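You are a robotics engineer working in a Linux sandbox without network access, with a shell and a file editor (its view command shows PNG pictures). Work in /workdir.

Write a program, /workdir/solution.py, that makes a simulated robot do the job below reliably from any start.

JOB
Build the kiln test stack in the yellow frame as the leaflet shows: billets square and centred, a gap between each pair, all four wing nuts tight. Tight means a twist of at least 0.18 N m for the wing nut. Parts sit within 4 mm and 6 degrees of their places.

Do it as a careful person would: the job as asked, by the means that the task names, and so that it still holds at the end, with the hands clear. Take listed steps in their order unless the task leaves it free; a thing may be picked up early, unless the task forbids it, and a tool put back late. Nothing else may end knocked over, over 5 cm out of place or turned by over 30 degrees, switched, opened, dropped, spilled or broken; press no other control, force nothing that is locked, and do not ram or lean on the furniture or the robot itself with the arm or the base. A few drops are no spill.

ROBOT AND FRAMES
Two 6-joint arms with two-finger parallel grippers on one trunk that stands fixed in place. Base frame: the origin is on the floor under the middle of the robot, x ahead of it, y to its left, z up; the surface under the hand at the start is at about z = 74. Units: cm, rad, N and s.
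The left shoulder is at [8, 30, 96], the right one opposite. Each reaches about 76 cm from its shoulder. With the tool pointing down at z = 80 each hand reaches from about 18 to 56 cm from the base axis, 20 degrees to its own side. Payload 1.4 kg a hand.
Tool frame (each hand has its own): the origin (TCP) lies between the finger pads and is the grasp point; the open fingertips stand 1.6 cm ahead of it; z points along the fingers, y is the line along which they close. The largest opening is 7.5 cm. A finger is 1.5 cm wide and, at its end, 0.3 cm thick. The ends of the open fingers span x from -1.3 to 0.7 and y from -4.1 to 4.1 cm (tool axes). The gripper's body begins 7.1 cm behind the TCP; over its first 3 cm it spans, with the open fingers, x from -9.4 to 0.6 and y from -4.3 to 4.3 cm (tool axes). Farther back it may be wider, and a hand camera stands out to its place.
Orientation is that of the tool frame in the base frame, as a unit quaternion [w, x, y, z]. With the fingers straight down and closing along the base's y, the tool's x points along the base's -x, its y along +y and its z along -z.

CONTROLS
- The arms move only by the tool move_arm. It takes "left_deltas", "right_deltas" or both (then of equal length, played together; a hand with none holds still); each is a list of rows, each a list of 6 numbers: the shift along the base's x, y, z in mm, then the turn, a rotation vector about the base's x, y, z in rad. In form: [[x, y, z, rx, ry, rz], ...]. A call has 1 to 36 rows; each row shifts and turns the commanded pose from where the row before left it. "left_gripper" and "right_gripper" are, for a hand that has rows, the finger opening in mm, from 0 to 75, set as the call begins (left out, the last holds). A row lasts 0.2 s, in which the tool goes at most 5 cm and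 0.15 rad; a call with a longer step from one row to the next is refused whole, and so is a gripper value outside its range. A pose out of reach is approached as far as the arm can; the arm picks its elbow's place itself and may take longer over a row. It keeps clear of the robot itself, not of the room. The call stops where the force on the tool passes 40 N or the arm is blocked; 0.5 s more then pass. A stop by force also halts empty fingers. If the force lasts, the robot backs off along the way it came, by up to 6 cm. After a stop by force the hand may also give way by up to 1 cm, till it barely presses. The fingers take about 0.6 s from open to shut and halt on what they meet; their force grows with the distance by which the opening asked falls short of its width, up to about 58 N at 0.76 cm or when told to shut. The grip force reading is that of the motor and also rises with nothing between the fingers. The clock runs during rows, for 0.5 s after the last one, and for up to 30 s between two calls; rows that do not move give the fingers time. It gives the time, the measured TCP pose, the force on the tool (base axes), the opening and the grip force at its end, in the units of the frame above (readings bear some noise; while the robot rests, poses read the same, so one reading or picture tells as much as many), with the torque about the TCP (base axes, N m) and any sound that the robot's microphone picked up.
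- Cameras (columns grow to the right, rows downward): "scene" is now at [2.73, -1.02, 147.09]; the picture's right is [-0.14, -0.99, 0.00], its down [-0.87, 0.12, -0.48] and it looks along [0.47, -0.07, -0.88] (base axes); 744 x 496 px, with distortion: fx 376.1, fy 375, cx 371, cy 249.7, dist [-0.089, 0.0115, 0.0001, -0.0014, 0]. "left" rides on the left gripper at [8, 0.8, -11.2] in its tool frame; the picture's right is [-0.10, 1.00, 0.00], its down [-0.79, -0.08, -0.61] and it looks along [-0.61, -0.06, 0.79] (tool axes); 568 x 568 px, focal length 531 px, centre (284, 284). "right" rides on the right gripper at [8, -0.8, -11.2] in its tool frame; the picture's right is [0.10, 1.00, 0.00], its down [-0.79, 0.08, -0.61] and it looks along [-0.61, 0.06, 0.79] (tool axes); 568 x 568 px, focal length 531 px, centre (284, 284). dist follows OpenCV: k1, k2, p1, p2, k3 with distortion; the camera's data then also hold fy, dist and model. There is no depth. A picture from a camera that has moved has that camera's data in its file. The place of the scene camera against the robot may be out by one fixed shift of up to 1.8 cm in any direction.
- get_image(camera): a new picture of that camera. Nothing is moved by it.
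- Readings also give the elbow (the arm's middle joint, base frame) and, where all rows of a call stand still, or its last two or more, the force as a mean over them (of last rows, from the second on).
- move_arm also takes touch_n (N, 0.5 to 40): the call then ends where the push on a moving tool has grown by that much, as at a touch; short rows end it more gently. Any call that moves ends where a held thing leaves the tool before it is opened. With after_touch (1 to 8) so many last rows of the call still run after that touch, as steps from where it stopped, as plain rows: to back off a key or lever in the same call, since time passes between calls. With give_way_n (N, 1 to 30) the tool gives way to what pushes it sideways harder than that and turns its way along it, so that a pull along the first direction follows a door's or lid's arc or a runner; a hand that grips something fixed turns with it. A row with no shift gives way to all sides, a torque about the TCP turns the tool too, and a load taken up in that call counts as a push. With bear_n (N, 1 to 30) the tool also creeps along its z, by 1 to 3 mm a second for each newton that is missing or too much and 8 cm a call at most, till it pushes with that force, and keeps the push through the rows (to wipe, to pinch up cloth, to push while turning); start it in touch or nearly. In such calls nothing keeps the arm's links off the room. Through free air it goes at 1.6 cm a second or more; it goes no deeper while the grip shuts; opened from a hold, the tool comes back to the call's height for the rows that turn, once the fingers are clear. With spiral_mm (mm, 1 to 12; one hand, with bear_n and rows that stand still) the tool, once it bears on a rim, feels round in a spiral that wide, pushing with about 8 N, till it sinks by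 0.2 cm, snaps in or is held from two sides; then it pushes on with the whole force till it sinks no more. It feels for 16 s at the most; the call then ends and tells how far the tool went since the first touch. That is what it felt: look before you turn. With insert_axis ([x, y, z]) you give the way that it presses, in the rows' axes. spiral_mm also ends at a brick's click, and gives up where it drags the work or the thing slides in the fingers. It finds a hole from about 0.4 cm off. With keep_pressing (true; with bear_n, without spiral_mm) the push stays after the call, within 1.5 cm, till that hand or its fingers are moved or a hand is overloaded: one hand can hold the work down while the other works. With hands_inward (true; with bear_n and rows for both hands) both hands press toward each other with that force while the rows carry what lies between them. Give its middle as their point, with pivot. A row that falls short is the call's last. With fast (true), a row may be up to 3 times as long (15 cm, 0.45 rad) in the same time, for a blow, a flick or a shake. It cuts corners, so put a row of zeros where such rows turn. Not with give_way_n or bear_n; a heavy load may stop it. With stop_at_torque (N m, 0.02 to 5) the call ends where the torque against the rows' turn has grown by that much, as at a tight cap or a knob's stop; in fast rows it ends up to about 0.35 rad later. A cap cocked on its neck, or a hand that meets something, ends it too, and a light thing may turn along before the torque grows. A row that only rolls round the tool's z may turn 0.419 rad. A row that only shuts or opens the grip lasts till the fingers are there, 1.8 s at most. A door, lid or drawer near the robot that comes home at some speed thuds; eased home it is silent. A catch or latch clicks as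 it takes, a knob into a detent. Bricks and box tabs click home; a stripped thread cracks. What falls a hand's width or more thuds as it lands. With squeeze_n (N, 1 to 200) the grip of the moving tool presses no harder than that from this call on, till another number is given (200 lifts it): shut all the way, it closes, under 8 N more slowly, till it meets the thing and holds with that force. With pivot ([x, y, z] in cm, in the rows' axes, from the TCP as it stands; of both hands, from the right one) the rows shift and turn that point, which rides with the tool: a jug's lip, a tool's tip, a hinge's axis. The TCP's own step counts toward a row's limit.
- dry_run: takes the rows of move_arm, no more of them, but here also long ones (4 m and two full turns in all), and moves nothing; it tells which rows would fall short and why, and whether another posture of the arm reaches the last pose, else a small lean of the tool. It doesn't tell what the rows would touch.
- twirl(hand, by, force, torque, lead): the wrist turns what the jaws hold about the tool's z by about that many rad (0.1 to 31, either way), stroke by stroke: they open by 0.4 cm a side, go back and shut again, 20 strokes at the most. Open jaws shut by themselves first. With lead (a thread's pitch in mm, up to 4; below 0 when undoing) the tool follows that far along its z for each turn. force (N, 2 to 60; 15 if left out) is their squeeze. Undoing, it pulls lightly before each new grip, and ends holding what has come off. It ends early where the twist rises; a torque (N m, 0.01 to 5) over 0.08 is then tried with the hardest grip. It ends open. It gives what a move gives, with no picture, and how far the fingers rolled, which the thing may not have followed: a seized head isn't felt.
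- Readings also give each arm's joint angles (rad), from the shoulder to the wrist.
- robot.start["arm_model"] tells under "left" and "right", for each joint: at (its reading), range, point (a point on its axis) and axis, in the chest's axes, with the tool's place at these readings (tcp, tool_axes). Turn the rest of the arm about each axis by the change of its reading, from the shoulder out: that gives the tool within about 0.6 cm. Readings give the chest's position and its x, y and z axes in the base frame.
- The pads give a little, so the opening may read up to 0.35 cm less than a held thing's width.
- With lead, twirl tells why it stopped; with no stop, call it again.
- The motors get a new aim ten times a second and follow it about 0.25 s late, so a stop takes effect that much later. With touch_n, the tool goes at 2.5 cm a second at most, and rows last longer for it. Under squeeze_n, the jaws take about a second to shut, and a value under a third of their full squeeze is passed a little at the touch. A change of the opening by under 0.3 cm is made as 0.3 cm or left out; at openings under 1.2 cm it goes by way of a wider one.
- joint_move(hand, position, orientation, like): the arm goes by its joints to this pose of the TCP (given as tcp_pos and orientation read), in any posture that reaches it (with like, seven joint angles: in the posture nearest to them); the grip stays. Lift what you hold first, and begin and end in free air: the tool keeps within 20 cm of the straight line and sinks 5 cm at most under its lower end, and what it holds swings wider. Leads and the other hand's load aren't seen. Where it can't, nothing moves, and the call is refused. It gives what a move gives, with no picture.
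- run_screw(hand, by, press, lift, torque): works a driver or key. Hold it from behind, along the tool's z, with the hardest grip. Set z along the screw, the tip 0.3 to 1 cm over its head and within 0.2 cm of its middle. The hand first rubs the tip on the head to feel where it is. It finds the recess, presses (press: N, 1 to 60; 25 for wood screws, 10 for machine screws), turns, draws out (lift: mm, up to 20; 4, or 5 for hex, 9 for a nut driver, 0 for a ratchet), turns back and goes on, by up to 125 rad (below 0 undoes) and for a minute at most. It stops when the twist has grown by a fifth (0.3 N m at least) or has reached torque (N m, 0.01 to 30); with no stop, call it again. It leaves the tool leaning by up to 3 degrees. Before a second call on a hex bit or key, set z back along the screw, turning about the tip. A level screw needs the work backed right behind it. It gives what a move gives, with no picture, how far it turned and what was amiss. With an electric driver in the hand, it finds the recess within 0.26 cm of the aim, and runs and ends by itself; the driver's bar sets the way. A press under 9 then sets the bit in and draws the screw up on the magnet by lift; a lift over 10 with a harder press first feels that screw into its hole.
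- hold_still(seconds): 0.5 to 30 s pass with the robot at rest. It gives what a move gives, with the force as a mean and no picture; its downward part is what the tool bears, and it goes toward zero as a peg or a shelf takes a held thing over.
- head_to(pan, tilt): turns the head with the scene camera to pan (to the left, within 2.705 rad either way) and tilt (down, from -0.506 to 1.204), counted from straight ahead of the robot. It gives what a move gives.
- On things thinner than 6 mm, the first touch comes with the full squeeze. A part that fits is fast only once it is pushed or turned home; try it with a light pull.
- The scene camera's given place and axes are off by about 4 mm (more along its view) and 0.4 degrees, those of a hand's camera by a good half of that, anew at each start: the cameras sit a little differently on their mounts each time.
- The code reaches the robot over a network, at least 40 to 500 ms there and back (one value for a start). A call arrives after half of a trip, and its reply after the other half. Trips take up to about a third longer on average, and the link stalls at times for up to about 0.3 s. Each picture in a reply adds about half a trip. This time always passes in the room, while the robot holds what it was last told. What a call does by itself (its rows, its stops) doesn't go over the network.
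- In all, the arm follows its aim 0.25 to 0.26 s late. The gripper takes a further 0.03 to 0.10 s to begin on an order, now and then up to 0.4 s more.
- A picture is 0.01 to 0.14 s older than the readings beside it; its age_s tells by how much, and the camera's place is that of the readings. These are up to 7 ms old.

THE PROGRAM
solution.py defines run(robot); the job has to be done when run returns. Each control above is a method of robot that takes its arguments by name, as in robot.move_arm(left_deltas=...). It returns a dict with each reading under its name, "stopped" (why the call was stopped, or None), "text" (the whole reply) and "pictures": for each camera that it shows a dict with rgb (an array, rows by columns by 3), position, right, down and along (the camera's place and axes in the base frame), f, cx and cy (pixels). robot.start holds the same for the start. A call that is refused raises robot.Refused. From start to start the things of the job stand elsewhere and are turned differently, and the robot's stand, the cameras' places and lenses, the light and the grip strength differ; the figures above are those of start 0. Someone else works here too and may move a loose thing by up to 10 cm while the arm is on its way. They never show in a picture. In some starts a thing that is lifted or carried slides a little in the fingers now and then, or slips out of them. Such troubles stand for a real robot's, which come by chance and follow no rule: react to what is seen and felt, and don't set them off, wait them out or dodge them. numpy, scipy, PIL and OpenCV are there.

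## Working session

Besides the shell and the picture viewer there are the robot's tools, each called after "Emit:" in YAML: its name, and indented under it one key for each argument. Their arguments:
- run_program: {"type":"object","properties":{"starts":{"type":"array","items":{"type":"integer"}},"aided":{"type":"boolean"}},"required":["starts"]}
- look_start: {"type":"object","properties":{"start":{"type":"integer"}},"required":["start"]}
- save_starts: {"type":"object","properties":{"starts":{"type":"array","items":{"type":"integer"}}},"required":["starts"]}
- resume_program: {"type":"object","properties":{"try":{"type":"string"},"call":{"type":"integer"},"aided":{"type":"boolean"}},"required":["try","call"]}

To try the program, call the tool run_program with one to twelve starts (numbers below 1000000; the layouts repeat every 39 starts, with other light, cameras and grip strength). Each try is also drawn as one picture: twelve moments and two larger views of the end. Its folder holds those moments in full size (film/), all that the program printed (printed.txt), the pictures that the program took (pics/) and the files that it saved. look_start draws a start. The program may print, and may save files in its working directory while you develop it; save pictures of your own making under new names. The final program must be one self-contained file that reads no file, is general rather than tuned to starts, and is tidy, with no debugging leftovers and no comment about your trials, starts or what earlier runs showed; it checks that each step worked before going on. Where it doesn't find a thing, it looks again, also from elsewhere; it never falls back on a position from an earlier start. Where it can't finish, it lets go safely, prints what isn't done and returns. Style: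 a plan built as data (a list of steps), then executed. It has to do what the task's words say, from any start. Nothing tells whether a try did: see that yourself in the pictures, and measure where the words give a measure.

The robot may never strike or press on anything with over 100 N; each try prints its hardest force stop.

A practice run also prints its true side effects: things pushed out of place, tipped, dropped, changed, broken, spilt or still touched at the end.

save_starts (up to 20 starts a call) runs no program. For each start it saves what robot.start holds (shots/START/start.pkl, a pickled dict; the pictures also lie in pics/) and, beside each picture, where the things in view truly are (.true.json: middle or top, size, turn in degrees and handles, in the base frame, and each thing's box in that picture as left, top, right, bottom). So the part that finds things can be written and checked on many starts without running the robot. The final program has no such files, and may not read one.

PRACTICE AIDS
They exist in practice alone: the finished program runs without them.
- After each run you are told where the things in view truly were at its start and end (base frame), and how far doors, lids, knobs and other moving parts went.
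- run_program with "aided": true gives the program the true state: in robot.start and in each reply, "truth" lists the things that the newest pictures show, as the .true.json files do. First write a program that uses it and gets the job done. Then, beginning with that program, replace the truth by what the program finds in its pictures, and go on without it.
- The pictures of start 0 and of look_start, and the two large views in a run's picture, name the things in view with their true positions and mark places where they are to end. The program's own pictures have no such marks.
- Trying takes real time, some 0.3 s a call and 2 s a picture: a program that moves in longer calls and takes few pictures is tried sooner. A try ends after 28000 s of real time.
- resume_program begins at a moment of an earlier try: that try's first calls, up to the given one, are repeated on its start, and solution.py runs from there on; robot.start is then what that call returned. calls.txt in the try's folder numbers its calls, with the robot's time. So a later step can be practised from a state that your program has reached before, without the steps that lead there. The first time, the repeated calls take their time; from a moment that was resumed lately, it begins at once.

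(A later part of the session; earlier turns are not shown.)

```bash
cd /workdir; ls; ls runs | tail -20; wc -l src/*.py; cat solution.py
```

```text
dev
pics
runs
shots
solution.py
src
src_bak1
src_bak2
src_bak3
src_bak4
src_bak5
start0
037_start60
037_start61
037_start62
038_start60
038_start61
038_start62
039_start61
040_start200
040_start201
040_start202
040_start203
040_start204
040_start205
040_start206
040_start207
041_start202
042_start14
042_start15
042_start203
kiln031.py
   130 src/a_geometry.py
   196 src/b_shapes.py
   271 src/c_vision.py
   267 src/d_finding.py
   357 src/e_arm.py
    88 src/f_room.py
   246 src/g_scene.py
   319 src/h_parts.py
   179 src/i_nearer.py
   256 src/j_nuts.py
   162 src/k_turning.py
   172 src/z_plan.py
  2643 total
import os
for k in ('OMP_NUM_THREADS','OPENBLAS_NUM_THREADS','MKL_NUM_THREADS'): os.environ[k]='1'
import sys; sys.path.insert(0,'/workdir/dev')
import kiln as K, runner as R, numpy as np, cv2, traceback, time, re
from kiln import *
def run(robot):
    n=int(re.search(r'start(\d+)',os.getcwd()).group(1))
    if n==202:
        def fix(room):
            arm=room.arms[0]; arm.read(robot.start); arm.slack=np.zeros(6); room.forget(room.loose('green')[0])
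            for room.setbacks in (1,2):
                try: recover(room); break
                except Trouble as t: print(t)
        return R.full(robot,'040_start202',6,9,fix)
    cv2.setNumThreads(1); robot=R.setup(robot); room=Room(robot); plan=make_plan(); carry_out(room,*plan[0])
    try:
        far=max(room.loose('nut'),key=lambda nut:min(norm((nut.T[:3,3]-a.points[0])[:2]) for a in room.arms))
        for nut in room.loose('nut'):
            if nut is not far: nut.placed=True
        if n%39!=8:
            K.plan_nut0=K.plan_nut; cnt=[0]
            def forced(room,nut,goal):
                cnt[0]+=1
                return K.plan_pinch(room,nut) if cnt[0]<3 else K.plan_nut0(room,nut,goal)
            K.plan_nut=forced
        print(carry_out(room,*plan[22])); clear_hands(room,None)
    except Exception: print(traceback.format_exc()[-700:])
```

```bash
cd /workdir; for s in 203 14 15; do echo == $s; cut -c1-220 runs/042_start$s/notes.txt | head -70; done
```

```text
== 203
3 scene (0.85 563)
3 leaflet 0.91 (0.92 212) [0.13 0.61 0.00] [0.00 0.42 -0.00]
3 candidate red 0.94 0.99 136 [1.00 0.02 -0.00 37.83 -0.02 1.00 0.00 -45.98 0.00 -0.00 1.00 75.50 0.00 0.00 0.00 1.00]
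3 candidate red 0.88 1.00 123 [-1.00 -0.09 -0.00 40.11 0.09 -1.00 0.00 -2.75 -0.00 0.00 1.00 75.50 0.00 0.00 0.00 1.00]
3 candidate red 0.63 0.33 48 [0.93 -0.37 0.00 37.25 0.37 0.93 -0.00 -40.32 -0.00 0.00 1.00 75.50 0.00 0.00 0.00 1.00]
3 candidate red 0.59 0.31 42 [-0.86 -0.51 -0.00 36.53 0.51 -0.86 0.00 -49.87 -0.00 -0.00 1.00 75.50 0.00 0.00 0.00 1.00]
3 candidate green 1.08 0.97 138 [1.00 0.01 -0.00 38.24 -0.01 1.00 0.00 -38.36 0.00 -0.00 1.00 75.20 0.00 0.00 0.00 1.00]
3 candidate green 0.99 0.81 124 [1.00 0.00 -0.00 35.87 -0.00 1.00 -0.00 16.87 0.00 0.00 1.00 75.20 0.00 0.00 0.00 1.00]
3 candidate green 0.62 0.34 48 [-0.88 -0.47 0.00 37.72 0.47 -0.88 -0.00 -42.49 0.00 0.00 1.00 75.20 0.00 0.00 0.00 1.00]
3 candidate green 0.59 0.23 37 [-0.86 -0.51 0.00 33.82 0.51 -0.86 0.00 12.59 0.00 0.00 1.00 75.20 0.00 0.00 0.00 1.00]
3 candidate green 0.58 0.38 52 [0.02 -1.00 -0.00 47.01 1.00 0.02 -0.00 1.76 0.00 -0.00 1.00 75.20 0.00 0.00 0.00 1.00]
3 candidate blue 1.06 0.99 150 [1.00 0.01 -0.00 40.98 -0.01 1.00 -0.00 8.55 0.00 0.00 1.00 74.90 0.00 0.00 0.00 1.00]
3 candidate blue 0.97 0.97 124 [1.00 0.06 -0.00 36.68 -0.06 1.00 0.00 -54.24 0.00 -0.00 1.00 74.90 0.00 0.00 0.00 1.00]
3 candidate blue 0.61 0.33 43 [0.94 -0.34 -0.00 38.12 0.34 0.94 -0.00 -47.47 0.00 -0.00 1.00 74.90 0.00 0.00 0.00 1.00]
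3 candidate blue 0.58 0.48 16 [-0.92 -0.39 -0.00 11.06 0.39 -0.92 0.00 30.17 -0.00 0.00 1.00 74.90 0.00 0.00 0.00 1.00]
3 candidate blue 0.58 0.50 16 [-0.96 -0.27 0.00 10.72 0.27 -0.96 -0.00 35.63 0.00 0.00 1.00 74.90 0.00 0.00 0.00 1.00]
3 candidate sticker 0.96 0.80 80 [-0.94 -0.35 0.00 70.07 0.35 -0.94 -0.00 -54.23 0.00 0.00 1.00 74.80 0.00 0.00 0.00 1.00]
3 candidate sticker 0.95 0.96 107 [-0.26 -0.97 -0.00 54.30 0.97 -0.26 -0.00 -46.09 0.00 -0.00 1.00 74.80 0.00 0.00 0.00 1.00]
3 candidate sticker 0.92 0.68 89 [-1.00 -0.09 -0.00 41.44 0.09 -1.00 -0.00 -1.19 -0.00 -0.00 1.00 74.80 0.00 0.00 0.00 1.00]
3 candidate sticker 0.92 1.00 113 [-0.19 -0.98 -0.00 61.17 0.98 -0.19 -0.00 15.18 0.00 -0.00 1.00 74.80 0.00 0.00 0.00 1.00]
3 candidate sticker 0.91 0.94 114 [0.98 -0.19 -0.00 41.62 0.19 0.98 -0.00 33.55 0.00 0.00 1.00 74.80 0.00 0.00 0.00 1.00]
3 candidate sticker 0.87 0.52 67 [-1.00 -0.01 -0.00 35.82 0.01 -1.00 0.00 18.61 -0.00 0.00 1.00 74.80 0.00 0.00 0.00 1.00]
3 candidate sticker 0.86 0.42 51 [1.00 0.01 0.00 38.21 -0.01 1.00 -0.00 -40.36 -0.00 0.00 1.00 74.80 0.00 0.00 0.00 1.00]
3 candidate bar 0.90 0.95 107 [-0.11 -0.99 -0.00 64.64 0.99 -0.11 0.00 -19.49 -0.00 -0.00 1.00 74.90 0.00 0.00 0.00 1.00]
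3 candidate bar 0.87 0.92 103 [-0.10 -1.00 -0.00 58.45 1.00 -0.10 -0.00 -12.79 0.00 -0.00 1.00 74.90 0.00 0.00 0.00 1.00]
3 candidate bar 0.74 0.30 41 [0.00 -1.00 0.00 20.15 1.00 0.00 -0.00 -33.54 0.00 0.00 1.00 74.90 0.00 0.00 0.00 1.00]
3 candidate bar 0.69 0.68 40 [-0.00 -1.00 -0.00 18.00 1.00 -0.00 -0.00 41.07 0.00 -0.00 1.00 74.90 0.00 0.00 0.00 1.00]
3 candidate bar 0.65 0.28 40 [-0.00 -1.00 -0.00 20.53 1.00 -0.00 0.00 -19.98 -0.00 -0.00 1.00 74.90 0.00 0.00 0.00 1.00]
3 candidate bar 0.60 0.65 38 [0.00 -1.00 -0.00 18.02 1.00 0.00 -0.00 25.58 0.00 -0.00 1.00 74.90 0.00 0.00 0.00 1.00]
3 candidate bar 0.51 0.75 41 [0.00 -1.00 -0.00 17.99 1.00 0.00 -0.00 13.13 0.00 -0.00 1.00 74.90 0.00 0.00 0.00 1.00]
3 survey ((blue [41.00 8.50] 0) (green [38.20 -38.40] 0) (red [37.80 -46.00] -1) (sticker [61.20 15.20] 101) (blue [36.70 -54.20] -3) (red [40.10 -2.70] 175) (sticker [54.30 -46.10] 105) (bar [64.60 -19.50] 96) (sticker 
5 fit left (frame) 0.88 637 3.23 [-0.21 -0.20 0.24 | -0.3 2.4 3.8]
7 fit left (frame) 0.84 626 5.54 [-0.01 0.35 0.07 | -0.5 0.2 -0.2]
9 fit left (frame) 0.86 637 2.73 [-0.13 0.08 -0.10 | -0.2 -0.0 -0.1]
11 fit left (frame) 0.89 645 0.89 [0.01 0.04 -0.04 | -0.0 0.0 -0.0]
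13 fit left (frame) 0.90 633 1.56 [-0.05 -0.01 -0.05 | -0.1 0.1 -0.0]
15 fit left (frame) 0.90 591 0.87 [-0.01 -0.02 0.01 | -0.1 0.0 -0.0]
19 fit right (frame) 0.86 585 0.53 [0.43 0.14 0.53 | 0.3 -1.1 -0.3]
21 fit right (frame) 0.89 676 7.50 [-0.25 -0.04 -0.36 | -1.0 1.3 0.3]
23 fit right (frame) 0.85 697 7.90 [-0.13 -0.02 0.01 | 0.3 -0.1 0.0]
25 fit right (frame) 0.86 585 5.99 [-0.04 -0.03 -0.17 | 0.3 0.2 0.1]
27 fit right (frame) 0.80 620 4.13 [-0.12 -0.04 -0.07 | 0.1 -0.0 0.1]
29 fit right (frame) 0.83 629 3.19 [-0.07 -0.03 -0.03 | 0.1 0.1 0.0]
31 nut 0.42 (0.67 126) [57.26 -65.85 74.00] 146.26 -0.00 0.00 <2>
31 nut 0.38 none [55.28 -63.92 75.00] <3>
31 nut move right 2.07 [57.26 -65.85 74.00] True 0.60 [28.27 -60.73 74.00] -0.00
33 fit right (nut) 0.57 85 0.90 [0.06 -0.08 0.18 | -0.2 -0.2 0.0]
33 found nut False [57.26 -65.85 74.00] 146.26 <4>
33 TROUBLE set on a wing nut the nut isn't where it was
38 scene (0.85 562)
38 candidate red 0.94 0.99 135 [1.00 0.02 -0.00 37.84 -0.02 1.00 0.00 -45.99 0.00 -0.00 1.00 75.50 0.00 0.00 0.00 1.00]
38 candidate red 0.88 1.00 123 [-1.00 -0.09 -0.00 40.11 0.09 -1.00 0.00 -2.75 -0.00 0.00 1.00 75.50 0.00 0.00 0.00 1.00]
38 candidate red 0.63 0.34 50 [0.94 -0.35 -0.00 37.37 0.35 0.94 -0.00 -40.38 0.00 0.00 1.00 75.50 0.00 0.00 0.00 1.00]
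38 candidate red 0.59 0.33 45 [-0.87 -0.50 0.00 36.40 0.50 -0.87 -0.00 -49.98 0.00 0.00 1.00 75.50 0.00 0.00 0.00 1.00]
38 candidate green 1.08 0.96 137 [1.00 0.01 -0.00 38.25 -0.01 1.00 0.00 -38.37 0.00 -0.00 1.00 75.20 0.00 0.00 0.00 1.00]
38 candidate green 0.99 0.81 125 [1.00 0.00 -0.00 35.85 -0.00 1.00 -0.00 16.85 0.00 0.00 1.00 75.20 0.00 0.00 0.00 1.00]
38 candidate green 0.62 0.29 41 [-0.88 -0.47 0.00 37.72 0.47 -0.88 -0.00 -42.51 0.00 0.00 1.00 75.20 0.00 0.00 0.00 1.00]
38 candidate green 0.59 0.24 39 [-0.86 -0.50 0.00 34.56 0.50 -0.86 0.00 12.35 0.00 0.00 1.00 75.20 0.00 0.00 0.00 1.00]
38 candidate blue 1.06 0.99 150 [1.00 0.01 -0.00 40.97 -0.01 1.00 -0.00 8.53 0.00 0.00 1.00 74.90 0.00 0.00 0.00 1.00]
38 candidate blue 0.97 0.98 126 [1.00 0.06 -0.00 36.69 -0.06 1.00 0.00 -54.25 0.00 -0.00 1.00 74.90 0.00 0.00 0.00 1.00]
38 candidate blue 0.62 0.34 45 [0.94 -0.33 -0.00 38.14 0.33 0.94 -0.00 -47.50 0.00 -0.00 1.00 74.90 0.00 0.00 0.00 1.00]
38 candidate blue 0.59 0.45 13 [-0.92 -0.40 -0.00 10.59 0.40 -0.92 0.00 29.44 -0.00 -0.00 1.00 74.90 0.00 0.00 0.00 1.00]
38 candidate blue 0.58 0.30 9 [-0.98 -0.21 0.00 9.78 0.21 -0.98 -0.00 35.89 0.00 -0.00 1.00 74.90 0.00 0.00 0.00 1.00]
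38 candidate sticker 0.96 0.80 80 [-0.94 -0.35 0.00 70.10 0.35 -0.94 -0.00 -54.24 0.00 0.00 1.00 74.80 0.00 0.00 0.00 1.00]
38 candidate sticker 0.95 0.96 108 [-0.26 -0.97 -0.00 54.31 0.97 -0.26 -0.00 -46.10 0.00 -0.00 1.00 74.80 0.00 0.00 0.00 1.00]
38 candidate sticker 0.92 0.68 89 [-1.00 -0.09 -0.00 40.54 0.09 -1.00 -0.00 -1.12 -0.00 -0.00 1.00 74.80 0.00 0.00 0.00 1.00]
38 candidate sticker 0.91 1.00 113 [-0.19 -0.98 -0.00 61.14 0.98 -0.19 -0.00 15.17 0.00 -0.00 1.00 74.80 0.00 0.00 0.00 1.00]
38 candidate sticker 0.90 0.96 116 [0.98 -0.19 -0.00 41.60 0.19 0.98 -0.00 33.51 0.00 0.00 1.00 74.80 0.00 0.00 0.00 1.00]
38 candidate sticker 0.87 0.52 67 [-1.00 -0.01 -0.00 35.79 0.01 -1.00 0.00 18.59 -0.00 0.00 1.00 74.80 0.00 0.00 0.00 1.00]
38 candidate sticker 0.86 0.43 52 [1.00 0.01 0.00 38.19 -0.01 1.00 -0.00 -40.36 -0.00 0.00 1.00 74.80 0.00 0.00 0.00 1.00]
== 14
3 scene (0.92 490)
3 leaflet 0.86 (0.90 208) [0.27 0.21 0.00] [-0.00 0.42 0.01]
3 candidate red 1.05 0.82 113 [1.00 -0.01 -0.00 37.95 0.01 1.00 -0.00 9.13 0.00 0.00 1.00 75.50 0.00 0.00 0.00 1.00]
3 candidate red 1.04 0.96 123 [1.00 -0.06 -0.00 39.79 0.06 1.00 0.00 -35.84 0.00 -0.00 1.00 75.50 0.00 0.00 0.00 1.00]
3 candidate red 0.64 0.43 44 [0.88 -0.48 0.00 36.83 0.48 0.88 -0.00 13.41 -0.00 0.00 1.00 75.50 0.00 0.00 0.00 1.00]
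3 candidate red 0.61 0.41 54 [0.89 -0.45 0.00 38.74 0.45 0.89 0.00 -30.57 -0.00 -0.00 1.00 75.50 0.00 0.00 0.00 1.00]
3 candidate green 1.08 0.78 102 [-0.99 -0.16 -0.00 38.04 0.16 -0.99 0.00 -26.89 -0.00 0.00 1.00 75.20 0.00 0.00 0.00 1.00]
3 candidate green 1.07 0.97 124 [-0.99 -0.14 0.00 36.57 0.14 -0.99 -0.00 25.75 0.00 -0.00 1.00 75.20 0.00 0.00 0.00 1.00]
3 candidate green 0.61 0.32 42 [0.03 -1.00 0.00 41.09 1.00 0.03 -0.00 14.53 0.00 0.00 1.00 75.20 0.00 0.00 0.00 1.00]
3 candidate green 0.60 0.38 49 [-0.80 -0.60 0.00 36.48 0.60 -0.80 0.00 -30.91 -0.00 0.00 1.00 75.20 0.00 0.00 0.00 1.00]
3 candidate green 0.59 0.34 44 [-0.87 -0.50 0.00 35.49 0.50 -0.87 -0.00 22.22 0.00 0.00 1.00 75.20 0.00 0.00 0.00 1.00]
3 candidate blue 1.11 0.74 95 [1.00 -0.03 -0.00 36.38 0.03 1.00 -0.00 17.10 0.00 -0.00 1.00 74.90 0.00 0.00 0.00 1.00]
3 candidate blue 0.99 0.98 112 [1.00 0.05 -0.00 37.67 -0.05 1.00 0.00 -45.93 0.00 -0.00 1.00 74.90 0.00 0.00 0.00 1.00]
3 candidate blue 0.62 0.49 63 [-0.91 -0.41 0.00 31.06 0.41 -0.91 -0.00 26.75 0.00 -0.00 1.00 74.90 0.00 0.00 0.00 1.00]
3 candidate blue 0.60 0.33 43 [-0.91 -0.42 0.00 35.29 0.42 -0.91 0.00 12.65 0.00 0.00 1.00 74.90 0.00 0.00 0.00 1.00]
3 candidate blue 0.58 0.49 12 [-0.94 -0.35 -0.00 10.96 0.35 -0.94 0.00 36.01 -0.00 0.00 1.00 74.90 0.00 0.00 0.00 1.00]
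3 candidate sticker 0.96 0.97 94 [-0.15 -0.99 -0.00 63.30 0.99 -0.15 -0.00 -39.10 0.00 -0.00 1.00 74.80 0.00 0.00 0.00 1.00]
3 candidate sticker 0.96 1.00 103 [-0.04 -1.00 -0.00 56.93 1.00 -0.04 0.00 18.08 -0.00 -0.00 1.00 74.80 0.00 0.00 0.00 1.00]
3 candidate sticker 0.94 0.95 95 [-0.23 -0.97 -0.00 55.20 0.97 -0.23 0.00 -41.30 -0.00 -0.00 1.00 74.80 0.00 0.00 0.00 1.00]
3 candidate sticker 0.94 0.99 96 [0.46 -0.89 0.00 70.14 0.89 0.46 0.00 27.77 -0.00 -0.00 1.00 74.80 0.00 0.00 0.00 1.00]
3 candidate sticker 0.80 0.31 39 [0.00 -1.00 0.00 21.13 1.00 0.00 -0.00 14.04 0.00 0.00 1.00 74.80 0.00 0.00 0.00 1.00]
3 candidate sticker 0.72 0.58 65 [-0.99 -0.14 -0.00 37.69 0.14 -0.99 -0.00 27.48 -0.00 -0.00 1.00 74.80 0.00 0.00 0.00 1.00]
3 candidate sticker 0.67 0.29 21 [-0.96 -0.29 0.00 108.49 0.29 -0.96 -0.00 -39.14 0.00 -0.00 1.00 74.80 0.00 0.00 0.00 1.00]
3 candidate bar 0.87 0.98 94 [0.02 -1.00 -0.00 62.65 1.00 0.02 -0.00 -8.70 0.00 -0.00 1.00 74.90 0.00 0.00 0.00 1.00]
3 candidate bar 0.79 0.96 89 [-0.03 -1.00 -0.00 57.70 1.00 -0.03 0.00 -8.80 -0.00 -0.00 1.00 74.90 0.00 0.00 0.00 1.00]
3 candidate bar 0.69 0.62 57 [-0.61 -0.79 -0.00 60.74 0.79 -0.61 0.00 -78.94 -0.00 0.00 1.00 74.90 0.00 0.00 0.00 1.00]
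3 candidate bar 0.60 0.39 44 [-0.04 -1.00 0.00 21.12 1.00 -0.04 0.00 -48.25 -0.00 0.00 1.00 74.90 0.00 0.00 0.00 1.00]
3 candidate bar 0.57 0.61 32 [0.00 -1.00 -0.00 18.40 1.00 0.00 0.00 -28.20 -0.00 -0.00 1.00 74.90 0.00 0.00 0.00 1.00]
3 candidate bar 0.56 0.43 43 [-0.04 -1.00 0.00 21.47 1.00 -0.04 -0.00 -63.07 0.00 0.00 1.00 74.90 0.00 0.00 0.00 1.00]
3 candidate bar 0.53 0.71 35 [0.00 -1.00 -0.00 18.58 1.00 0.00 -0.00 28.42 0.00 -0.00 1.00 74.90 0.00 0.00 0.00 1.00]
3 survey ((green [36.60 25.70] 172) (sticker [56.90 18.10] 92) (red [39.80 -35.80] 4) (blue [37.70 -45.90] -3) (sticker [70.10 27.80] 62) (sticker [63.30 -39.10] 98) (sticker [55.20 -41.30] 103) (bar [62.70 -8.70] 89) (b
5 fit left (frame) 0.93 509 1.86 [1.15 0.42 0.08 | 1.7 0.9 1.1]
7 fit left (frame) 0.93 768 6.33 [-0.33 0.34 -0.52 | -0.1 -0.2 -0.1]
9 fit left (frame) 0.88 574 1.09 [-0.06 -0.09 0.01 | 0.1 0.1 -0.0]
11 fit left (frame) 0.91 467 1.83 [-0.03 -0.04 0.07 | -0.1 0.0 0.0]
13 fit left (frame) 0.89 653 0.58 [-0.02 -0.02 0.01 | -0.0 0.0 -0.0]
15 fit left (frame) 0.90 539 0.40 [-0.01 -0.01 -0.00 | 0.0 0.0 -0.0]
19 fit right (frame) 0.85 580 2.77 [1.38 0.30 0.21 | -1.1 0.3 2.0]
21 fit right (frame) 0.91 693 2.66 [0.30 0.09 -0.24 | -1.3 0.6 -0.1]
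23 fit right (frame) 0.84 586 2.82 [-0.15 0.12 -0.07 | -0.1 0.1 -0.1]
25 fit right (frame) 0.84 623 3.06 [-0.08 0.07 0.01 | 0.1 -0.1 0.0]
27 fit right (frame) 0.87 640 3.18 [-0.01 0.06 0.01 | 0.1 -0.1 0.1]
29 fit right (frame) 0.89 585 1.55 [-0.03 0.04 -0.02 | -0.1 -0.0 0.0]
31 nut 0.56 (0.86 181) [53.00 -57.73 74.86] -62.50 90.46 2.48 <2>
31 nut 0.38 none [51.35 -57.34 75.00] <3>
31 nut move right 1.01 [53.00 -57.73 74.86] False -2.84 [40.53 -60.01 74.86] 1.58
33 fit right (nut) 0.81 123 0.23 [0.04 0.02 -0.03 | 0.1 0.0 0.0]
33 found nut True [52.75 -57.75 74.86] -60.90 <4>
34 settle 0 0.06
36 settle 1 0.03
37 reached [0.24 -0.14 0.56 | -0.1 -0.7 0.3] [0.50 0.90 4.10]
38 closed 1.34 [-2.20 0.00 2.90]
40 held nut (0.32 26) [0.30 0.12 0.40 | -0.7 6.6 -0.3] <5>
40 held nut (0.48 40) [-0.10 0.14 1.02 | -0.3 0.7 -0.3] <6>
40 held nut (0.27 21) [0.97 -0.07 -0.08 | 0.0 4.5 0.3] <7>
40 TROUBLE set on a wing nut the nut doesn't show in the fingers
46 scene (0.92 487)
46 candidate red 1.05 0.82 112 [1.00 -0.01 -0.00 37.95 0.01 1.00 -0.00 9.14 0.00 0.00 1.00 75.50 0.00 0.00 0.00 1.00]
46 candidate red 1.04 0.97 124 [1.00 -0.06 -0.00 39.79 0.06 1.00 0.00 -35.83 0.00 -0.00 1.00 75.50 0.00 0.00 0.00 1.00]
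46 candidate red 0.64 0.39 40 [0.87 -0.48 0.00 36.63 0.48 0.87 -0.00 13.37 -0.00 0.00 1.00 75.50 0.00 0.00 0.00 1.00]
46 candidate red 0.61 0.39 51 [0.89 -0.46 0.00 37.98 0.46 0.89 -0.00 -31.65 0.00 0.00 1.00 75.50 0.00 0.00 0.00 1.00]
46 candidate green 1.07 0.78 102 [-0.99 -0.16 -0.00 38.04 0.16 -0.99 0.00 -26.89 -0.00 0.00 1.00 75.20 0.00 0.00 0.00 1.00]
46 candidate green 1.07 0.95 121 [-0.99 -0.14 0.00 36.57 0.14 -0.99 -0.00 25.76 0.00 -0.00 1.00 75.20 0.00 0.00 0.00 1.00]
46 candidate green 0.60 0.37 36 [-0.76 -0.65 0.00 36.17 0.65 -0.76 -0.00 -31.63 0.00 0.00 1.00 75.20 0.00 0.00 0.00 1.00]
46 candidate green 0.59 0.28 37 [-0.87 -0.49 0.00 35.55 0.49 -0.87 -0.00 21.95 0.00 0.00 1.00 75.20 0.00 0.00 0.00 1.00]
46 candidate blue 1.11 0.75 96 [1.00 -0.03 -0.00 36.39 0.03 1.00 0.00 17.10 0.00 -0.00 1.00 74.90 0.00 0.00 0.00 1.00]
46 candidate blue 0.99 0.99 113 [1.00 0.05 -0.00 37.67 -0.05 1.00 0.00 -45.92 0.00 -0.00 1.00 74.90 0.00 0.00 0.00 1.00]
46 candidate blue 0.63 0.52 67 [-0.98 -0.21 -0.00 32.35 0.21 -0.98 -0.00 26.66 -0.00 -0.00 1.00 74.90 0.00 0.00 0.00 1.00]
46 candidate blue 0.60 0.35 46 [-0.92 -0.40 0.00 35.61 0.40 -0.92 -0.00 12.99 0.00 0.00 1.00 74.90 0.00 0.00 0.00 1.00]
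46 candidate blue 0.58 0.50 13 [-0.94 -0.35 -0.00 10.97 0.35 -0.94 0.00 36.02 -0.00 -0.00 1.00 74.90 0.00 0.00 0.00 1.00]
== 15
3 scene (0.90 582)
3 leaflet 0.81 (0.90 185) [0.15 1.70 0.00] [-0.01 0.40 0.02]
3 candidate red 1.10 0.99 140 [1.00 0.01 -0.00 39.50 -0.01 1.00 0.00 -43.43 0.00 -0.00 1.00 75.50 0.00 0.00 0.00 1.00]
3 candidate red 1.07 1.00 123 [1.00 -0.08 -0.00 39.78 0.08 1.00 0.00 1.80 0.00 -0.00 1.00 75.50 0.00 0.00 0.00 1.00]
3 candidate red 0.65 0.43 63 [0.90 -0.43 0.00 37.35 0.43 0.90 -0.00 -39.07 -0.00 0.00 1.00 75.50 0.00 0.00 0.00 1.00]
3 candidate red 0.65 0.39 53 [-0.91 -0.41 0.00 39.17 0.41 -0.91 0.00 -47.23 0.00 0.00 1.00 75.50 0.00 0.00 0.00 1.00]
3 candidate red 0.60 0.28 45 [0.83 -0.56 0.00 38.20 0.56 0.83 -0.00 6.12 0.00 0.00 1.00 75.50 0.00 0.00 0.00 1.00]
3 candidate green 1.08 0.99 140 [1.00 0.07 -0.00 42.15 -0.07 1.00 0.00 -35.05 0.00 -0.00 1.00 75.20 0.00 0.00 0.00 1.00]
3 candidate green 1.06 0.76 115 [0.98 -0.18 -0.00 40.77 0.18 0.98 -0.00 19.46 0.00 0.00 1.00 75.20 0.00 0.00 0.00 1.00]
3 candidate green 0.67 0.39 56 [-0.84 -0.55 0.00 40.86 0.55 -0.84 0.00 -39.36 -0.00 0.00 1.00 75.20 0.00 0.00 0.00 1.00]
3 candidate green 0.59 0.27 41 [-0.90 -0.44 0.00 39.24 0.44 -0.90 -0.00 13.33 0.00 0.00 1.00 75.20 0.00 0.00 0.00 1.00]
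3 candidate green 0.56 0.39 56 [-0.53 -0.85 0.00 37.23 0.85 -0.53 0.00 -40.69 -0.00 0.00 1.00 75.20 0.00 0.00 0.00 1.00]
3 candidate blue 1.13 0.95 122 [1.00 -0.03 0.00 40.08 0.03 1.00 0.00 -51.15 -0.00 -0.00 1.00 74.90 0.00 0.00 0.00 1.00]
3 candidate blue 1.12 0.97 144 [1.00 -0.03 -0.00 43.04 0.03 1.00 -0.00 10.44 0.00 0.00 1.00 74.90 0.00 0.00 0.00 1.00]
3 candidate blue 0.68 0.50 65 [0.95 -0.31 -0.00 40.12 0.31 0.95 -0.00 -45.46 0.00 -0.00 1.00 74.90 0.00 0.00 0.00 1.00]
3 candidate blue 0.59 0.47 17 [-0.93 -0.36 0.00 12.09 0.36 -0.93 -0.00 31.96 0.00 -0.00 1.00 74.90 0.00 0.00 0.00 1.00]
3 candidate blue 0.59 0.38 11 [-0.92 -0.39 -0.00 10.91 0.39 -0.92 0.00 26.84 -0.00 0.00 1.00 74.90 0.00 0.00 0.00 1.00]
3 candidate blue 0.58 0.77 30 [-0.86 -0.52 -0.00 11.60 0.52 -0.86 0.00 37.88 -0.00 -0.00 1.00 74.90 0.00 0.00 0.00 1.00]
3 candidate blue 0.56 0.33 50 [-0.90 -0.44 0.00 41.82 0.44 -0.90 0.00 6.25 -0.00 0.00 1.00 74.90 0.00 0.00 0.00 1.00]
3 candidate sticker 0.95 0.96 108 [0.02 -1.00 -0.00 57.41 1.00 0.02 0.00 -41.93 -0.00 -0.00 1.00 74.80 0.00 0.00 0.00 1.00]
3 candidate sticker 0.94 0.99 111 [-0.23 -0.97 -0.00 64.89 0.97 -0.23 0.00 -37.66 -0.00 -0.00 1.00 74.80 0.00 0.00 0.00 1.00]
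3 candidate sticker 0.94 1.00 118 [0.11 -0.99 -0.00 57.58 0.99 0.11 -0.00 13.15 0.00 -0.00 1.00 74.80 0.00 0.00 0.00 1.00]
3 candidate sticker 0.94 1.00 110 [-0.08 -1.00 -0.00 66.30 1.00 -0.08 -0.00 12.52 0.00 -0.00 1.00 74.80 0.00 0.00 0.00 1.00]
3 candidate sticker 0.90 0.55 70 [0.98 -0.18 -0.00 40.44 0.18 0.98 0.00 21.10 0.00 -0.00 1.00 74.80 0.00 0.00 0.00 1.00]
3 candidate sticker 0.79 0.72 94 [1.00 -0.08 -0.00 39.95 0.08 1.00 -0.00 3.40 0.00 0.00 1.00 74.80 0.00 0.00 0.00 1.00]
3 candidate sticker 0.65 0.69 82 [1.00 -0.02 0.00 39.76 0.02 1.00 0.00 -49.79 -0.00 -0.00 1.00 74.80 0.00 0.00 0.00 1.00]
3 candidate bar 0.98 1.00 106 [0.29 -0.96 -0.00 77.26 0.96 0.29 0.00 15.46 -0.00 -0.00 1.00 74.90 0.00 0.00 0.00 1.00]
3 candidate bar 0.91 1.00 106 [0.24 -0.97 0.00 63.94 0.97 0.24 0.00 -12.08 -0.00 -0.00 1.00 74.90 0.00 0.00 0.00 1.00]
3 candidate bar 0.76 0.39 56 [-0.00 -1.00 0.00 25.61 1.00 -0.00 -0.00 -11.56 0.00 0.00 1.00 74.90 0.00 0.00 0.00 1.00]
3 candidate bar 0.57 0.38 44 [0.00 -1.00 0.00 25.04 1.00 0.00 0.00 -64.11 -0.00 0.00 1.00 74.90 0.00 0.00 0.00 1.00]
3 candidate bar 0.50 0.36 50 [-0.07 -1.00 0.00 25.12 1.00 -0.07 -0.00 15.11 0.00 0.00 1.00 74.90 0.00 0.00 0.00 1.00]
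3 candidate bar 0.50 0.22 28 [0.10 -0.99 0.00 19.75 0.99 0.10 0.00 -37.78 -0.00 0.00 1.00 74.90 0.00 0.00 0.00 1.00]
3 candidate bar 0.50 0.50 61 [0.00 -1.00 0.00 25.04 1.00 0.00 0.00 -51.33 -0.00 0.00 1.00 74.90 0.00 0.00 0.00 1.00]
3 survey ((red [39.50 -43.40] 0) (red [39.80 1.80] 5) (blue [43.00 10.40] 2) (green [42.10 -35.00] -4) (blue [40.10 -51.10] 1) (bar [77.30 15.50] 73) (sticker [57.60 13.10] 84) (sticker [66.30 12.50] 95) (sticker [64.90 
5 fit left (frame) 0.82 560 0.73 [-0.39 -0.74 0.17 | 1.1 0.7 -0.8]
7 fit left (frame) 0.82 630 3.13 [0.23 -0.18 -0.25 | 1.1 0.6 -0.1]
9 fit left (frame) 0.74 534 0.58 [0.01 0.03 0.06 | -0.0 -0.1 0.1]
11 fit left (frame) 0.86 627 3.33 [-0.04 -0.03 0.02 | -0.1 0.1 -0.1]
13 fit left (frame) 0.83 580 0.79 [-0.03 -0.01 -0.02 | 0.0 0.1 -0.0]
15 fit left (frame) 0.81 550 0.40 [-0.02 0.02 -0.02 | -0.0 -0.0 -0.0]
19 fit right (frame) 0.92 585 5.18 [0.10 -0.36 0.21 | -2.7 4.5 -1.9]
21 fit right (frame) 0.87 640 7.25 [-0.31 -0.71 -0.18 | 0.1 -0.7 0.2]
23 fit right (frame) 0.77 450 3.39 [0.15 -0.09 -0.09 | 0.1 0.7 -0.1]
25 fit right (frame) 0.83 638 4.19 [0.06 0.04 0.11 | -0.1 0.0 -0.2]
27 fit right (frame) 0.78 568 0.81 [-0.02 0.03 0.00 | -0.1 0.0 -0.0]
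29 fit right (frame) 0.81 630 6.98 [-0.05 0.06 0.05 | 0.2 -0.0 0.1]
31 nut 0.62 (0.83 195) [52.50 -53.02 74.86] 91.86 88.93 -2.71 <2>
31 nut 0.38 none [52.95 -51.92 75.00] <3>
31 nut move right 1.41 [52.50 -53.02 74.86] False 0.30 [32.74 -63.32 74.86] 1.55
33 fit right (nut) 0.86 127 0.65 [0.02 0.04 -0.07 | 0.1 0.1 0.0]
33 found nut True [52.29 -53.18 74.86] 92.52 <4>
34 settle 0 0.25
36 settle 1 0.13
37 reached [0.15 -0.14 0.53 | -0.0 -0.4 -0.1] [1.50 -0.50 4.20]
38 closed 1.33 [-1.60 0.70 2.70]
40 held nut (0.49 56) [0.13 -0.12 -0.01 | 0.6 15.4 0.5] <5>
40 held nut (0.54 62) [0.19 -0.11 -0.08 | 0.4 15.7 0.3] <6>
40 held nut (0.53 59) [0.43 -0.10 -0.27 | 0.5 14.9 0.5] <7>
40 TROUBLE set on a wing nut the nut doesn't show in the fingers
46 scene (0.90 583)
46 candidate red 1.10 0.97 138 [1.00 0.01 -0.00 39.51 -0.01 1.00 0.00 -43.43 0.00 -0.00 1.00 75.50 0.00 0.00 0.00 1.00]
46 candidate red 1.06 1.00 123 [1.00 -0.08 -0.00 39.78 0.08 1.00 0.00 1.80 0.00 -0.00 1.00 75.50 0.00 0.00 0.00 1.00]
46 candidate red 0.65 0.42 61 [0.90 -0.43 0.00 37.34 0.43 0.90 -0.00 -39.11 -0.00 0.00 1.00 75.50 0.00 0.00 0.00 1.00]
46 candidate red 0.65 0.39 54 [-0.91 -0.41 0.00 39.15 0.41 -0.91 -0.00 -47.20 0.00 0.00 1.00 75.50 0.00 0.00 0.00 1.00]
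46 candidate red 0.60 0.28 45 [0.84 -0.55 -0.00 38.30 0.55 0.84 -0.00 6.02 0.00 0.00 1.00 75.50 0.00 0.00 0.00 1.00]
46 candidate green 1.08 0.98 139 [-1.00 -0.07 -0.00 42.15 0.07 -1.00 0.00 -35.05 -0.00 0.00 1.00 75.20 0.00 0.00 0.00 1.00]
46 candidate green 1.06 0.76 115 [0.98 -0.18 -0.00 40.76 0.18 0.98 -0.00 19.46 0.00 0.00 1.00 75.20 0.00 0.00 0.00 1.00]
46 candidate green 0.67 0.43 61 [-0.84 -0.54 -0.00 40.81 0.54 -0.84 0.00 -39.33 -0.00 -0.00 1.00 75.20 0.00 0.00 0.00 1.00]
46 candidate green 0.60 0.25 39 [-0.90 -0.44 0.00 39.20 0.44 -0.90 -0.00 13.33 0.00 0.00 1.00 75.20 0.00 0.00 0.00 1.00]
46 candidate green 0.56 0.37 52 [-0.48 -0.88 -0.00 36.77 0.88 -0.48 0.00 -41.09 -0.00 0.00 1.00 75.20 0.00 0.00 0.00 1.00]
```

```bash
cd /workdir; cat src/j_nuts.py
```

```text
# ---------------------------------------------------------------- taking up the wing nuts

WING_END = np.array([0, 0, 1.57])       # midway between the flat ends of the wings
PINCH = np.array([0.0, 0, 1.0])         # where the pads hold those ends, tool frame
NUT_OPENING = 5.2
LEANS = np.array([-0.45, -0.3, -0.15, 0, 0.15, 0.3, 0.45, 0.6, 0.78])    # of a hand at the table
RESTS = ((0, 0), (np.pi / 2, 0), (np.pi / 2, 0.3), (np.pi / 2, -0.3), (2.0, 0))    # tip and roll of a nut at rest
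LEAD_IN = 0.8                           # how far a nut slides down its rod before the thread begins


def resting(x, y, yaw, tip=0.0, roll=0.0, level=TABLE):
    """A nut on a level surface, tipped about the line of its wings and rolled about its bore."""
    T = flat(x, y, level, yaw) @ pose(R=turn(X * tip) @ turn(Z * roll))
    return raised(T, level - lowest_of(T, NUT_CORNERS))


def hub_of(nut):
    return carry(nut.T, Z)


def spot_nut(view, place, radius, others, level=TABLE):
    """The nut that best explains the edges near a place on a level surface, or None."""
    line = np.arange(-radius, radius + 0.01, 0.17)
    shifts = np.stack(np.meshgrid(line, line), -1).reshape(-1, 2)
    shifts = shifts[np.linalg.norm(shifts, axis=1) < radius]
    shifts = np.c_[shifts, np.zeros(len(shifts))]
    middle = np.r_[place[:2], level + 1.0]
    free, below = (clearance((middle + shifts - down * Z)[:, None], np.zeros(1), others) for down in (0, 1))
    shifts = shifts[(free > 0.5) & (below < 1.2)]
    moves = (view.project(middle + shifts) - view.project(middle))[:, None]
    guesses = []
    for tip, roll in RESTS if len(shifts) else ():
        found = []
        for yaw in np.arange(0, 2 * np.pi if tip else np.pi, np.pi / 16):
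            nut = Thing("nut", resting(*place[:2], yaw, tip, roll, level))
            nut.T[:2, 3] -= nut.T[:2, 2]
            edges = Edges(view, nut, [], 6)
            if len(edges.points) > 15:
                scores = edges.agreement(2, moves).mean(1)
                nut.T = shifted(nut.T, shifts[scores.argmax()])
                found.append((scores.max(), nut))
        guesses += sorted(found, key=lambda guess: -guess[0])[:3]
    best = 0.38, None
    for _, nut in guesses:
        fit = Fit([view], [nut], {nut: spread((0.25, 0.25, 0.2), (0, 0, 0.15)) + rocking(nut)}, others, spacing=3).search(2).refine()
        edges = Edges(view, nut, others, 3)
        score = edges.agreement(1).sum() / max(len(edges.points), 110)
        ray = nut.T[:3, 3] - view.T[:3, 3]
        nut.T = shifted(nut.T, ray * (level - lowest_of(nut.T, NUT_CORNERS)) / ray[2])
        if score > best[0] and fit.support()[0] > 0.66 and not overlaps(nut, others):
            best = score, nut
            nut.support = fit.support()  # DEV
    nut = best[1]  # DEV
    note("nut", best[0], *((nut.support, nut.T[:3, 3], np.degrees(yaw_of(nut.T)), np.degrees(tip_of(datum(nut))), np.degrees(np.arcsin(nut.T[2, 0]))) if nut else ("none", place)), view=view, things=[nut])
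    return best[1]


def vantages(room, place, distance):
    """Arms and postures that have the hand's camera this far from a place, the best first."""
    looks = []
    for arm in room.arms:
        tools = []
        for swing, lean in itertools.product((0, -0.7, 0.7), (0, 0.3, 0.6)):
            R = turn(Z * (bearing_of(arm, pose(place)) + swing)) @ turn(-Y * lean) @ DOWN
            tools.append(pose(place - R @ (arm.mount[:3, 3] + distance * SIGHT), R))
        costs = access(room, arm, None, tools, 0.5, [7.5])[0] + 3 * np.abs(np.array(tools)[:, 2, 0])
        looks += [(cost + 0.05 * norm(place - arm.points[0]), arm, T) for cost, T in zip(costs, tools) if np.isfinite(cost)]
    return [(arm, arm.solve(T)[0]) for _, arm, T in sorted(looks, key=lambda look: look[0])]


def glance(room, nut):
    """Finds from close by how the nuts lie around one whose place is only roughly known."""
    place = nut.T[:3, 3] + Z
    for arm, q in vantages(room, place, 21)[:3]:
        room.go(arm, q, 7.5)
        view = room.look(arm)
        near = [part for part in room.loose("nut") if norm(hub_of(part) - place) < 5]
        found = []
        for radius in (2.5, 6, 6):
            seen = spot_nut(view, place, radius, room.things(*near) + found)
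            if seen:
                found.append(seen)
            elif radius > 3:
                break
        if found:
            room.parts = [part for part in room.parts if part not in near] + found
            return
    room.dismiss(nut)


def choose_nut(room, goal):
    """The handiest loose nut for a rod, seen from close by. One that has dropped on the frame comes first."""
    def effort(nut):
        other_side = (goal[1, 3] - room.frame.T[1, 3]) * (nut.T[1, 3] - room.frame.T[1, 3]) < 0
        return other_side + 0.01 * norm(nut.T[:3, 3] - goal[:3, 3]) + room.variety() - 2 * (hub_of(nut)[2] > TABLE + 1.4)

    while room.loose("nut"):
        nut = min(room.loose("nut"), key=effort)
        if nut.shape is not NUT_ANY_WAY:
            return nut
        glance(room, nut)
    raise Trouble("no loose wing nut is in sight")


def nut_grip(pitch):
    """The tool pose, in a nut's frame, that holds it by the ends of its wings."""
    R = turn(X * pitch) @ turn(Z * np.pi / 2) @ DOWN
    return pose(WING_END - R @ PINCH, R)


def hub_grip(point, facing, pitch):
    """The tool pose that has the fingers on both sides of a hub that stands at a point."""
    R = turn(Z * facing) @ turn(-Y * pitch) @ DOWN
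    corner = point + 0.35 * Z - (0.63 - 0.8 * pitch) * heading(facing)
    return pose(corner - R @ (0.63, 0, TIP[2]), R)


def nut_picks(room, arm, nut):
    """The ways to take a nut from the table: cost, which way round, and the pitch against it."""
    options = [(way, lean - tip_of(datum(nut) @ way), lean) for way in (pose(), HALF_TURN) for lean in LEANS]
    costs = access(room, arm, nut, [datum(nut) @ way @ nut_grip(pitch) for way, pitch, _ in options], HOVER, [NUT_OPENING], 0.12)[0]
    return [(cost + lean ** 2, way, pitch) for cost, (way, pitch, lean) in zip(costs, options) if np.isfinite(cost)]


def rod_approach(room, arm, nut, goal, pitch):
    """The cost of setting a nut on its rod with a grip of this pitch, and the nut's best pose there."""
    swings = np.array([0, -0.35, 0.35, -0.7, 0.7, -1.1, 1.1])
    goals = [flat(*goal[:3, 3], bearing_of(arm, goal) + swing - np.pi / 2) for swing in swings]
    tools = [raised(T, -LEAD_IN - 0.2) @ nut_grip(pitch) for T in goals]
    costs = access(room, arm, nut, tools, 4, [NUT_OPENING], 0.15)[0] + 0.5 * np.abs(swings) + 7 * pitch ** 2
    return costs.min(), goals[costs.argmin()]


def plan_nut(room, nut, goal):
    """The next move of a nut: to its rod, or to a spot where it stands better. None if there is none."""
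    picks = {arm: nut_picks(room, arm, nut) for arm in room.arms}
    finals = {arm: [rod_approach(room, arm, nut, goal, lean) for lean in LEANS] for arm in room.arms}
    moves = []
    for arm, options in picks.items():
        for cost, way, pitch in options if is_upright(nut) else ():
            final, end = finals[arm][np.abs(LEANS - pitch).argmin()]
            moves.append(Move(cost + final, arm, nut, way @ nut_grip(pitch), NUT_OPENING, end @ way))
    direct = cheapest(moves)
    if direct and direct.cost < 2.5:
        return direct
    stand = {arm: [(finals[arm][i][0], LEANS[i]) for i in best_of(np.array([cost for cost, _ in finals[arm]]), 2)] for arm in room.arms}
    lie = {arm: [(0.0, LEANS[-1] - np.pi / 2), (0.0, LEANS[0] + np.pi / 2)] for arm in room.arms}
    return (cheapest([direct, plan_nut_relay(room, nut, picks, 0.0, stand)])
            or plan_nut_relay(room, nut, picks, np.pi / 2, lie) or plan_pinch(room, nut))


def nut_spots(room, nut):
    """Free places on the table for a nut, as x, y and yaw."""
    x, y, _ = nut.T[:3, 3]
    spots = np.vstack([room.random.normal((x, y, 0), (2, 2, 9), (40, 3)), room.random.uniform((25, y - 40, -4), (55, y + 40, 4), (160, 3))])
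    places = np.c_[spots[:, :2], np.full(len(spots), TABLE + 1)]
    return spots[(clearance(places[:, None], np.ones(1), room.things(nut), False) > 2.9) & room.table.on_table(places, 4)]


def plan_pinch(room, nut):
    """A move to a handier spot with the nut held across its hub, for where its wings' ends can't be got at."""
    foot = flat(*hub_of(nut)[:2], lowest_of(nut.T, NUT_CORNERS), yaw_of(datum(nut)))
    tools = np.array([hub_grip(foot[:3, 3], yaw_of(foot) + way, lean) for way in (0, np.pi) for lean in LEANS])
    shifts = np.array([flat(x, y, TABLE, yaw) @ inverse(foot) for x, y, yaw in nut_spots(room, nut)])
    moves = []
    for arm in room.arms if len(shifts) else ():
        costs, openings = access(room, arm, nut, tools, HOVER, [4.0, 3.2])
        costs += np.tile(LEANS, 2) ** 2
        for i in best_of(costs, 2):
            ends = shifts @ tools[i]
            total = costs[i] + access(room, arm, nut, ends, HOVER, [NUT_OPENING], 0.1)[0]
            total += 0.2 * np.abs(np.linalg.norm(ends[:, :2, 3] - arm.points[0, :2], axis=1) - 42)
            total += 0.03 * np.linalg.norm(ends[:, :3, 3] - foot[:3, 3], axis=1)
            moves.append(Move(total.min(), arm, nut, inverse(datum(nut)) @ tools[i], openings[i], shifts[total.argmin()] @ nut.T))
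    return cheapest(moves)


def plan_nut_relay(room, nut, picks, tip, onward_grips):
    """The best move to a spot where the nut rests with this tip and can be taken with one of some grips."""
    spots = nut_spots(room, nut)
    rests = np.array([resting(*spot, tip) for spot in spots]).reshape(-1, 4, 4)
    onward = np.full(len(spots), np.inf)
    for arm, way in itertools.product(room.arms, (pose(), HALF_TURN)):
        for cost, pitch in onward_grips[arm] if len(spots) else ():
            if abs(pitch + tip_of(rests[0] @ way)) < 0.8:
                onward = np.minimum(onward, cost + access(room, arm, nut, rests @ way @ nut_grip(pitch), HOVER, [NUT_OPENING], 0.2)[0])
    onward += 2.5 + 0.02 * np.linalg.norm(spots[:, :2] - nut.T[:2, 3], axis=1)
    moves = []
    for arm, options in picks.items():
        for cost, way, pitch in sorted(options, key=lambda option: option[0]):
            rest = min((tip, -tip), key=lambda angle: abs(pitch + angle))
            release = np.clip(pitch + rest, -0.5, 0.88) - pitch
            chosen = best_of(onward, 40)
            if abs(release - rest) < 0.36 and len(chosen) and sum(move.arm is arm for move in moves) < 4:
                goals = np.array([resting(*spot + (0, 0, np.pi * (rest < 0)), release) for spot in spots[chosen]])
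                total = onward[chosen] + access(room, arm, nut, goals @ nut_grip(pitch), HOVER, [NUT_OPENING], 0.1)[0]
                total += cost + 5 * (release - rest) ** 2
                moves.append(Move(total.min(), arm, nut, way @ nut_grip(pitch), NUT_OPENING, goals[total.argmin()] @ way))
    return cheapest(moves)


def set_down(room, arm, goal):
    """Puts the held nut on the table. Let go with a small tip, it settles."""
    nut = arm.held
    room.go(arm, arm.solve(raised(tool_for(arm, goal), 2.5))[0])
    room.see_held(arm)
    arm.line(raised(tool_for(arm, goal), -0.15), 1.0)
    note("set down", twist_between(goal, nut.T), arm.force)
    let_go(arm, flat(*hub_of(nut)[:2], TABLE), HOVER)
    seen = spot_nut(room.look(arm), nut.T[:3, 3], 2.0, room.things(nut))
    if seen:
        nut.T = seen.T
    else:
        nut.shape = NUT_ANY_WAY


def set_on_rod(room, arm, goal):
    """Lowers the held nut over the top of its rod, feeling for the bore."""
    nut = arm.held
    room.go(arm, arm.solve(raised(tool_for(arm, goal), 2.5))[0])
    for _ in range(4):
        hover_over(room, arm, goal, 3)
        dip(arm, nut.T[2, 3] - goal[2, 3] + LEAD_IN + 0.4)
        note("dipped", twist_between(goal, nut.T), arm.force)
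        if nut.T[2, 3] > goal[2, 3] - 0.6:
            arm.feel_in(-Z)
            note("felt", twist_between(goal, nut.T), arm.force, arm.reply["stopped"])
        arm.relax()
        room.see_held(arm)
        offset = nut.T[:3, 3] - goal[:3, 3]
        if offset[2] < -0.6 and norm(offset[:2]) < 0.35:
            nut.placed = True
            return let_go(arm, flat(*goal[:2, 3], goal[2, 3] - LEAD_IN, yaw_of(nut.T)), 2.5)
        arm.line(raised(arm.tool(), 0.8 - offset[2]))
    raise Trouble("the wing nut doesn't go over its rod")


def bring_nut(room, kind, goal):
    """Brings a wing nut to the top of a rod, standing it up first if it lies on its side."""
    if room.placed_at(kind, goal):
        return room.placed_at(kind, goal)
    nut = None
    for _ in range(7):
        if not nut or nut.shape is NUT_ANY_WAY:
            nut = choose_nut(room, goal)
        move = plan_nut(room, nut, goal)
        check(move, "the wing nut can't be taken as it lies")
        note("nut move", move.arm.side, move.cost, nut.T[:3, 3], is_upright(nut), tip_of(move.grip @ inverse(nut_grip(0))), move.goal[:3, 3], tip_of(move.goal))
        pick(room, move)
        if not lies_low(move.goal):
            set_on_rod(room, move.arm, move.goal)
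            return nut
        set_down(room, move.arm, move.goal)
    raise Trouble("the wing nut can't be brought to its rod")
```

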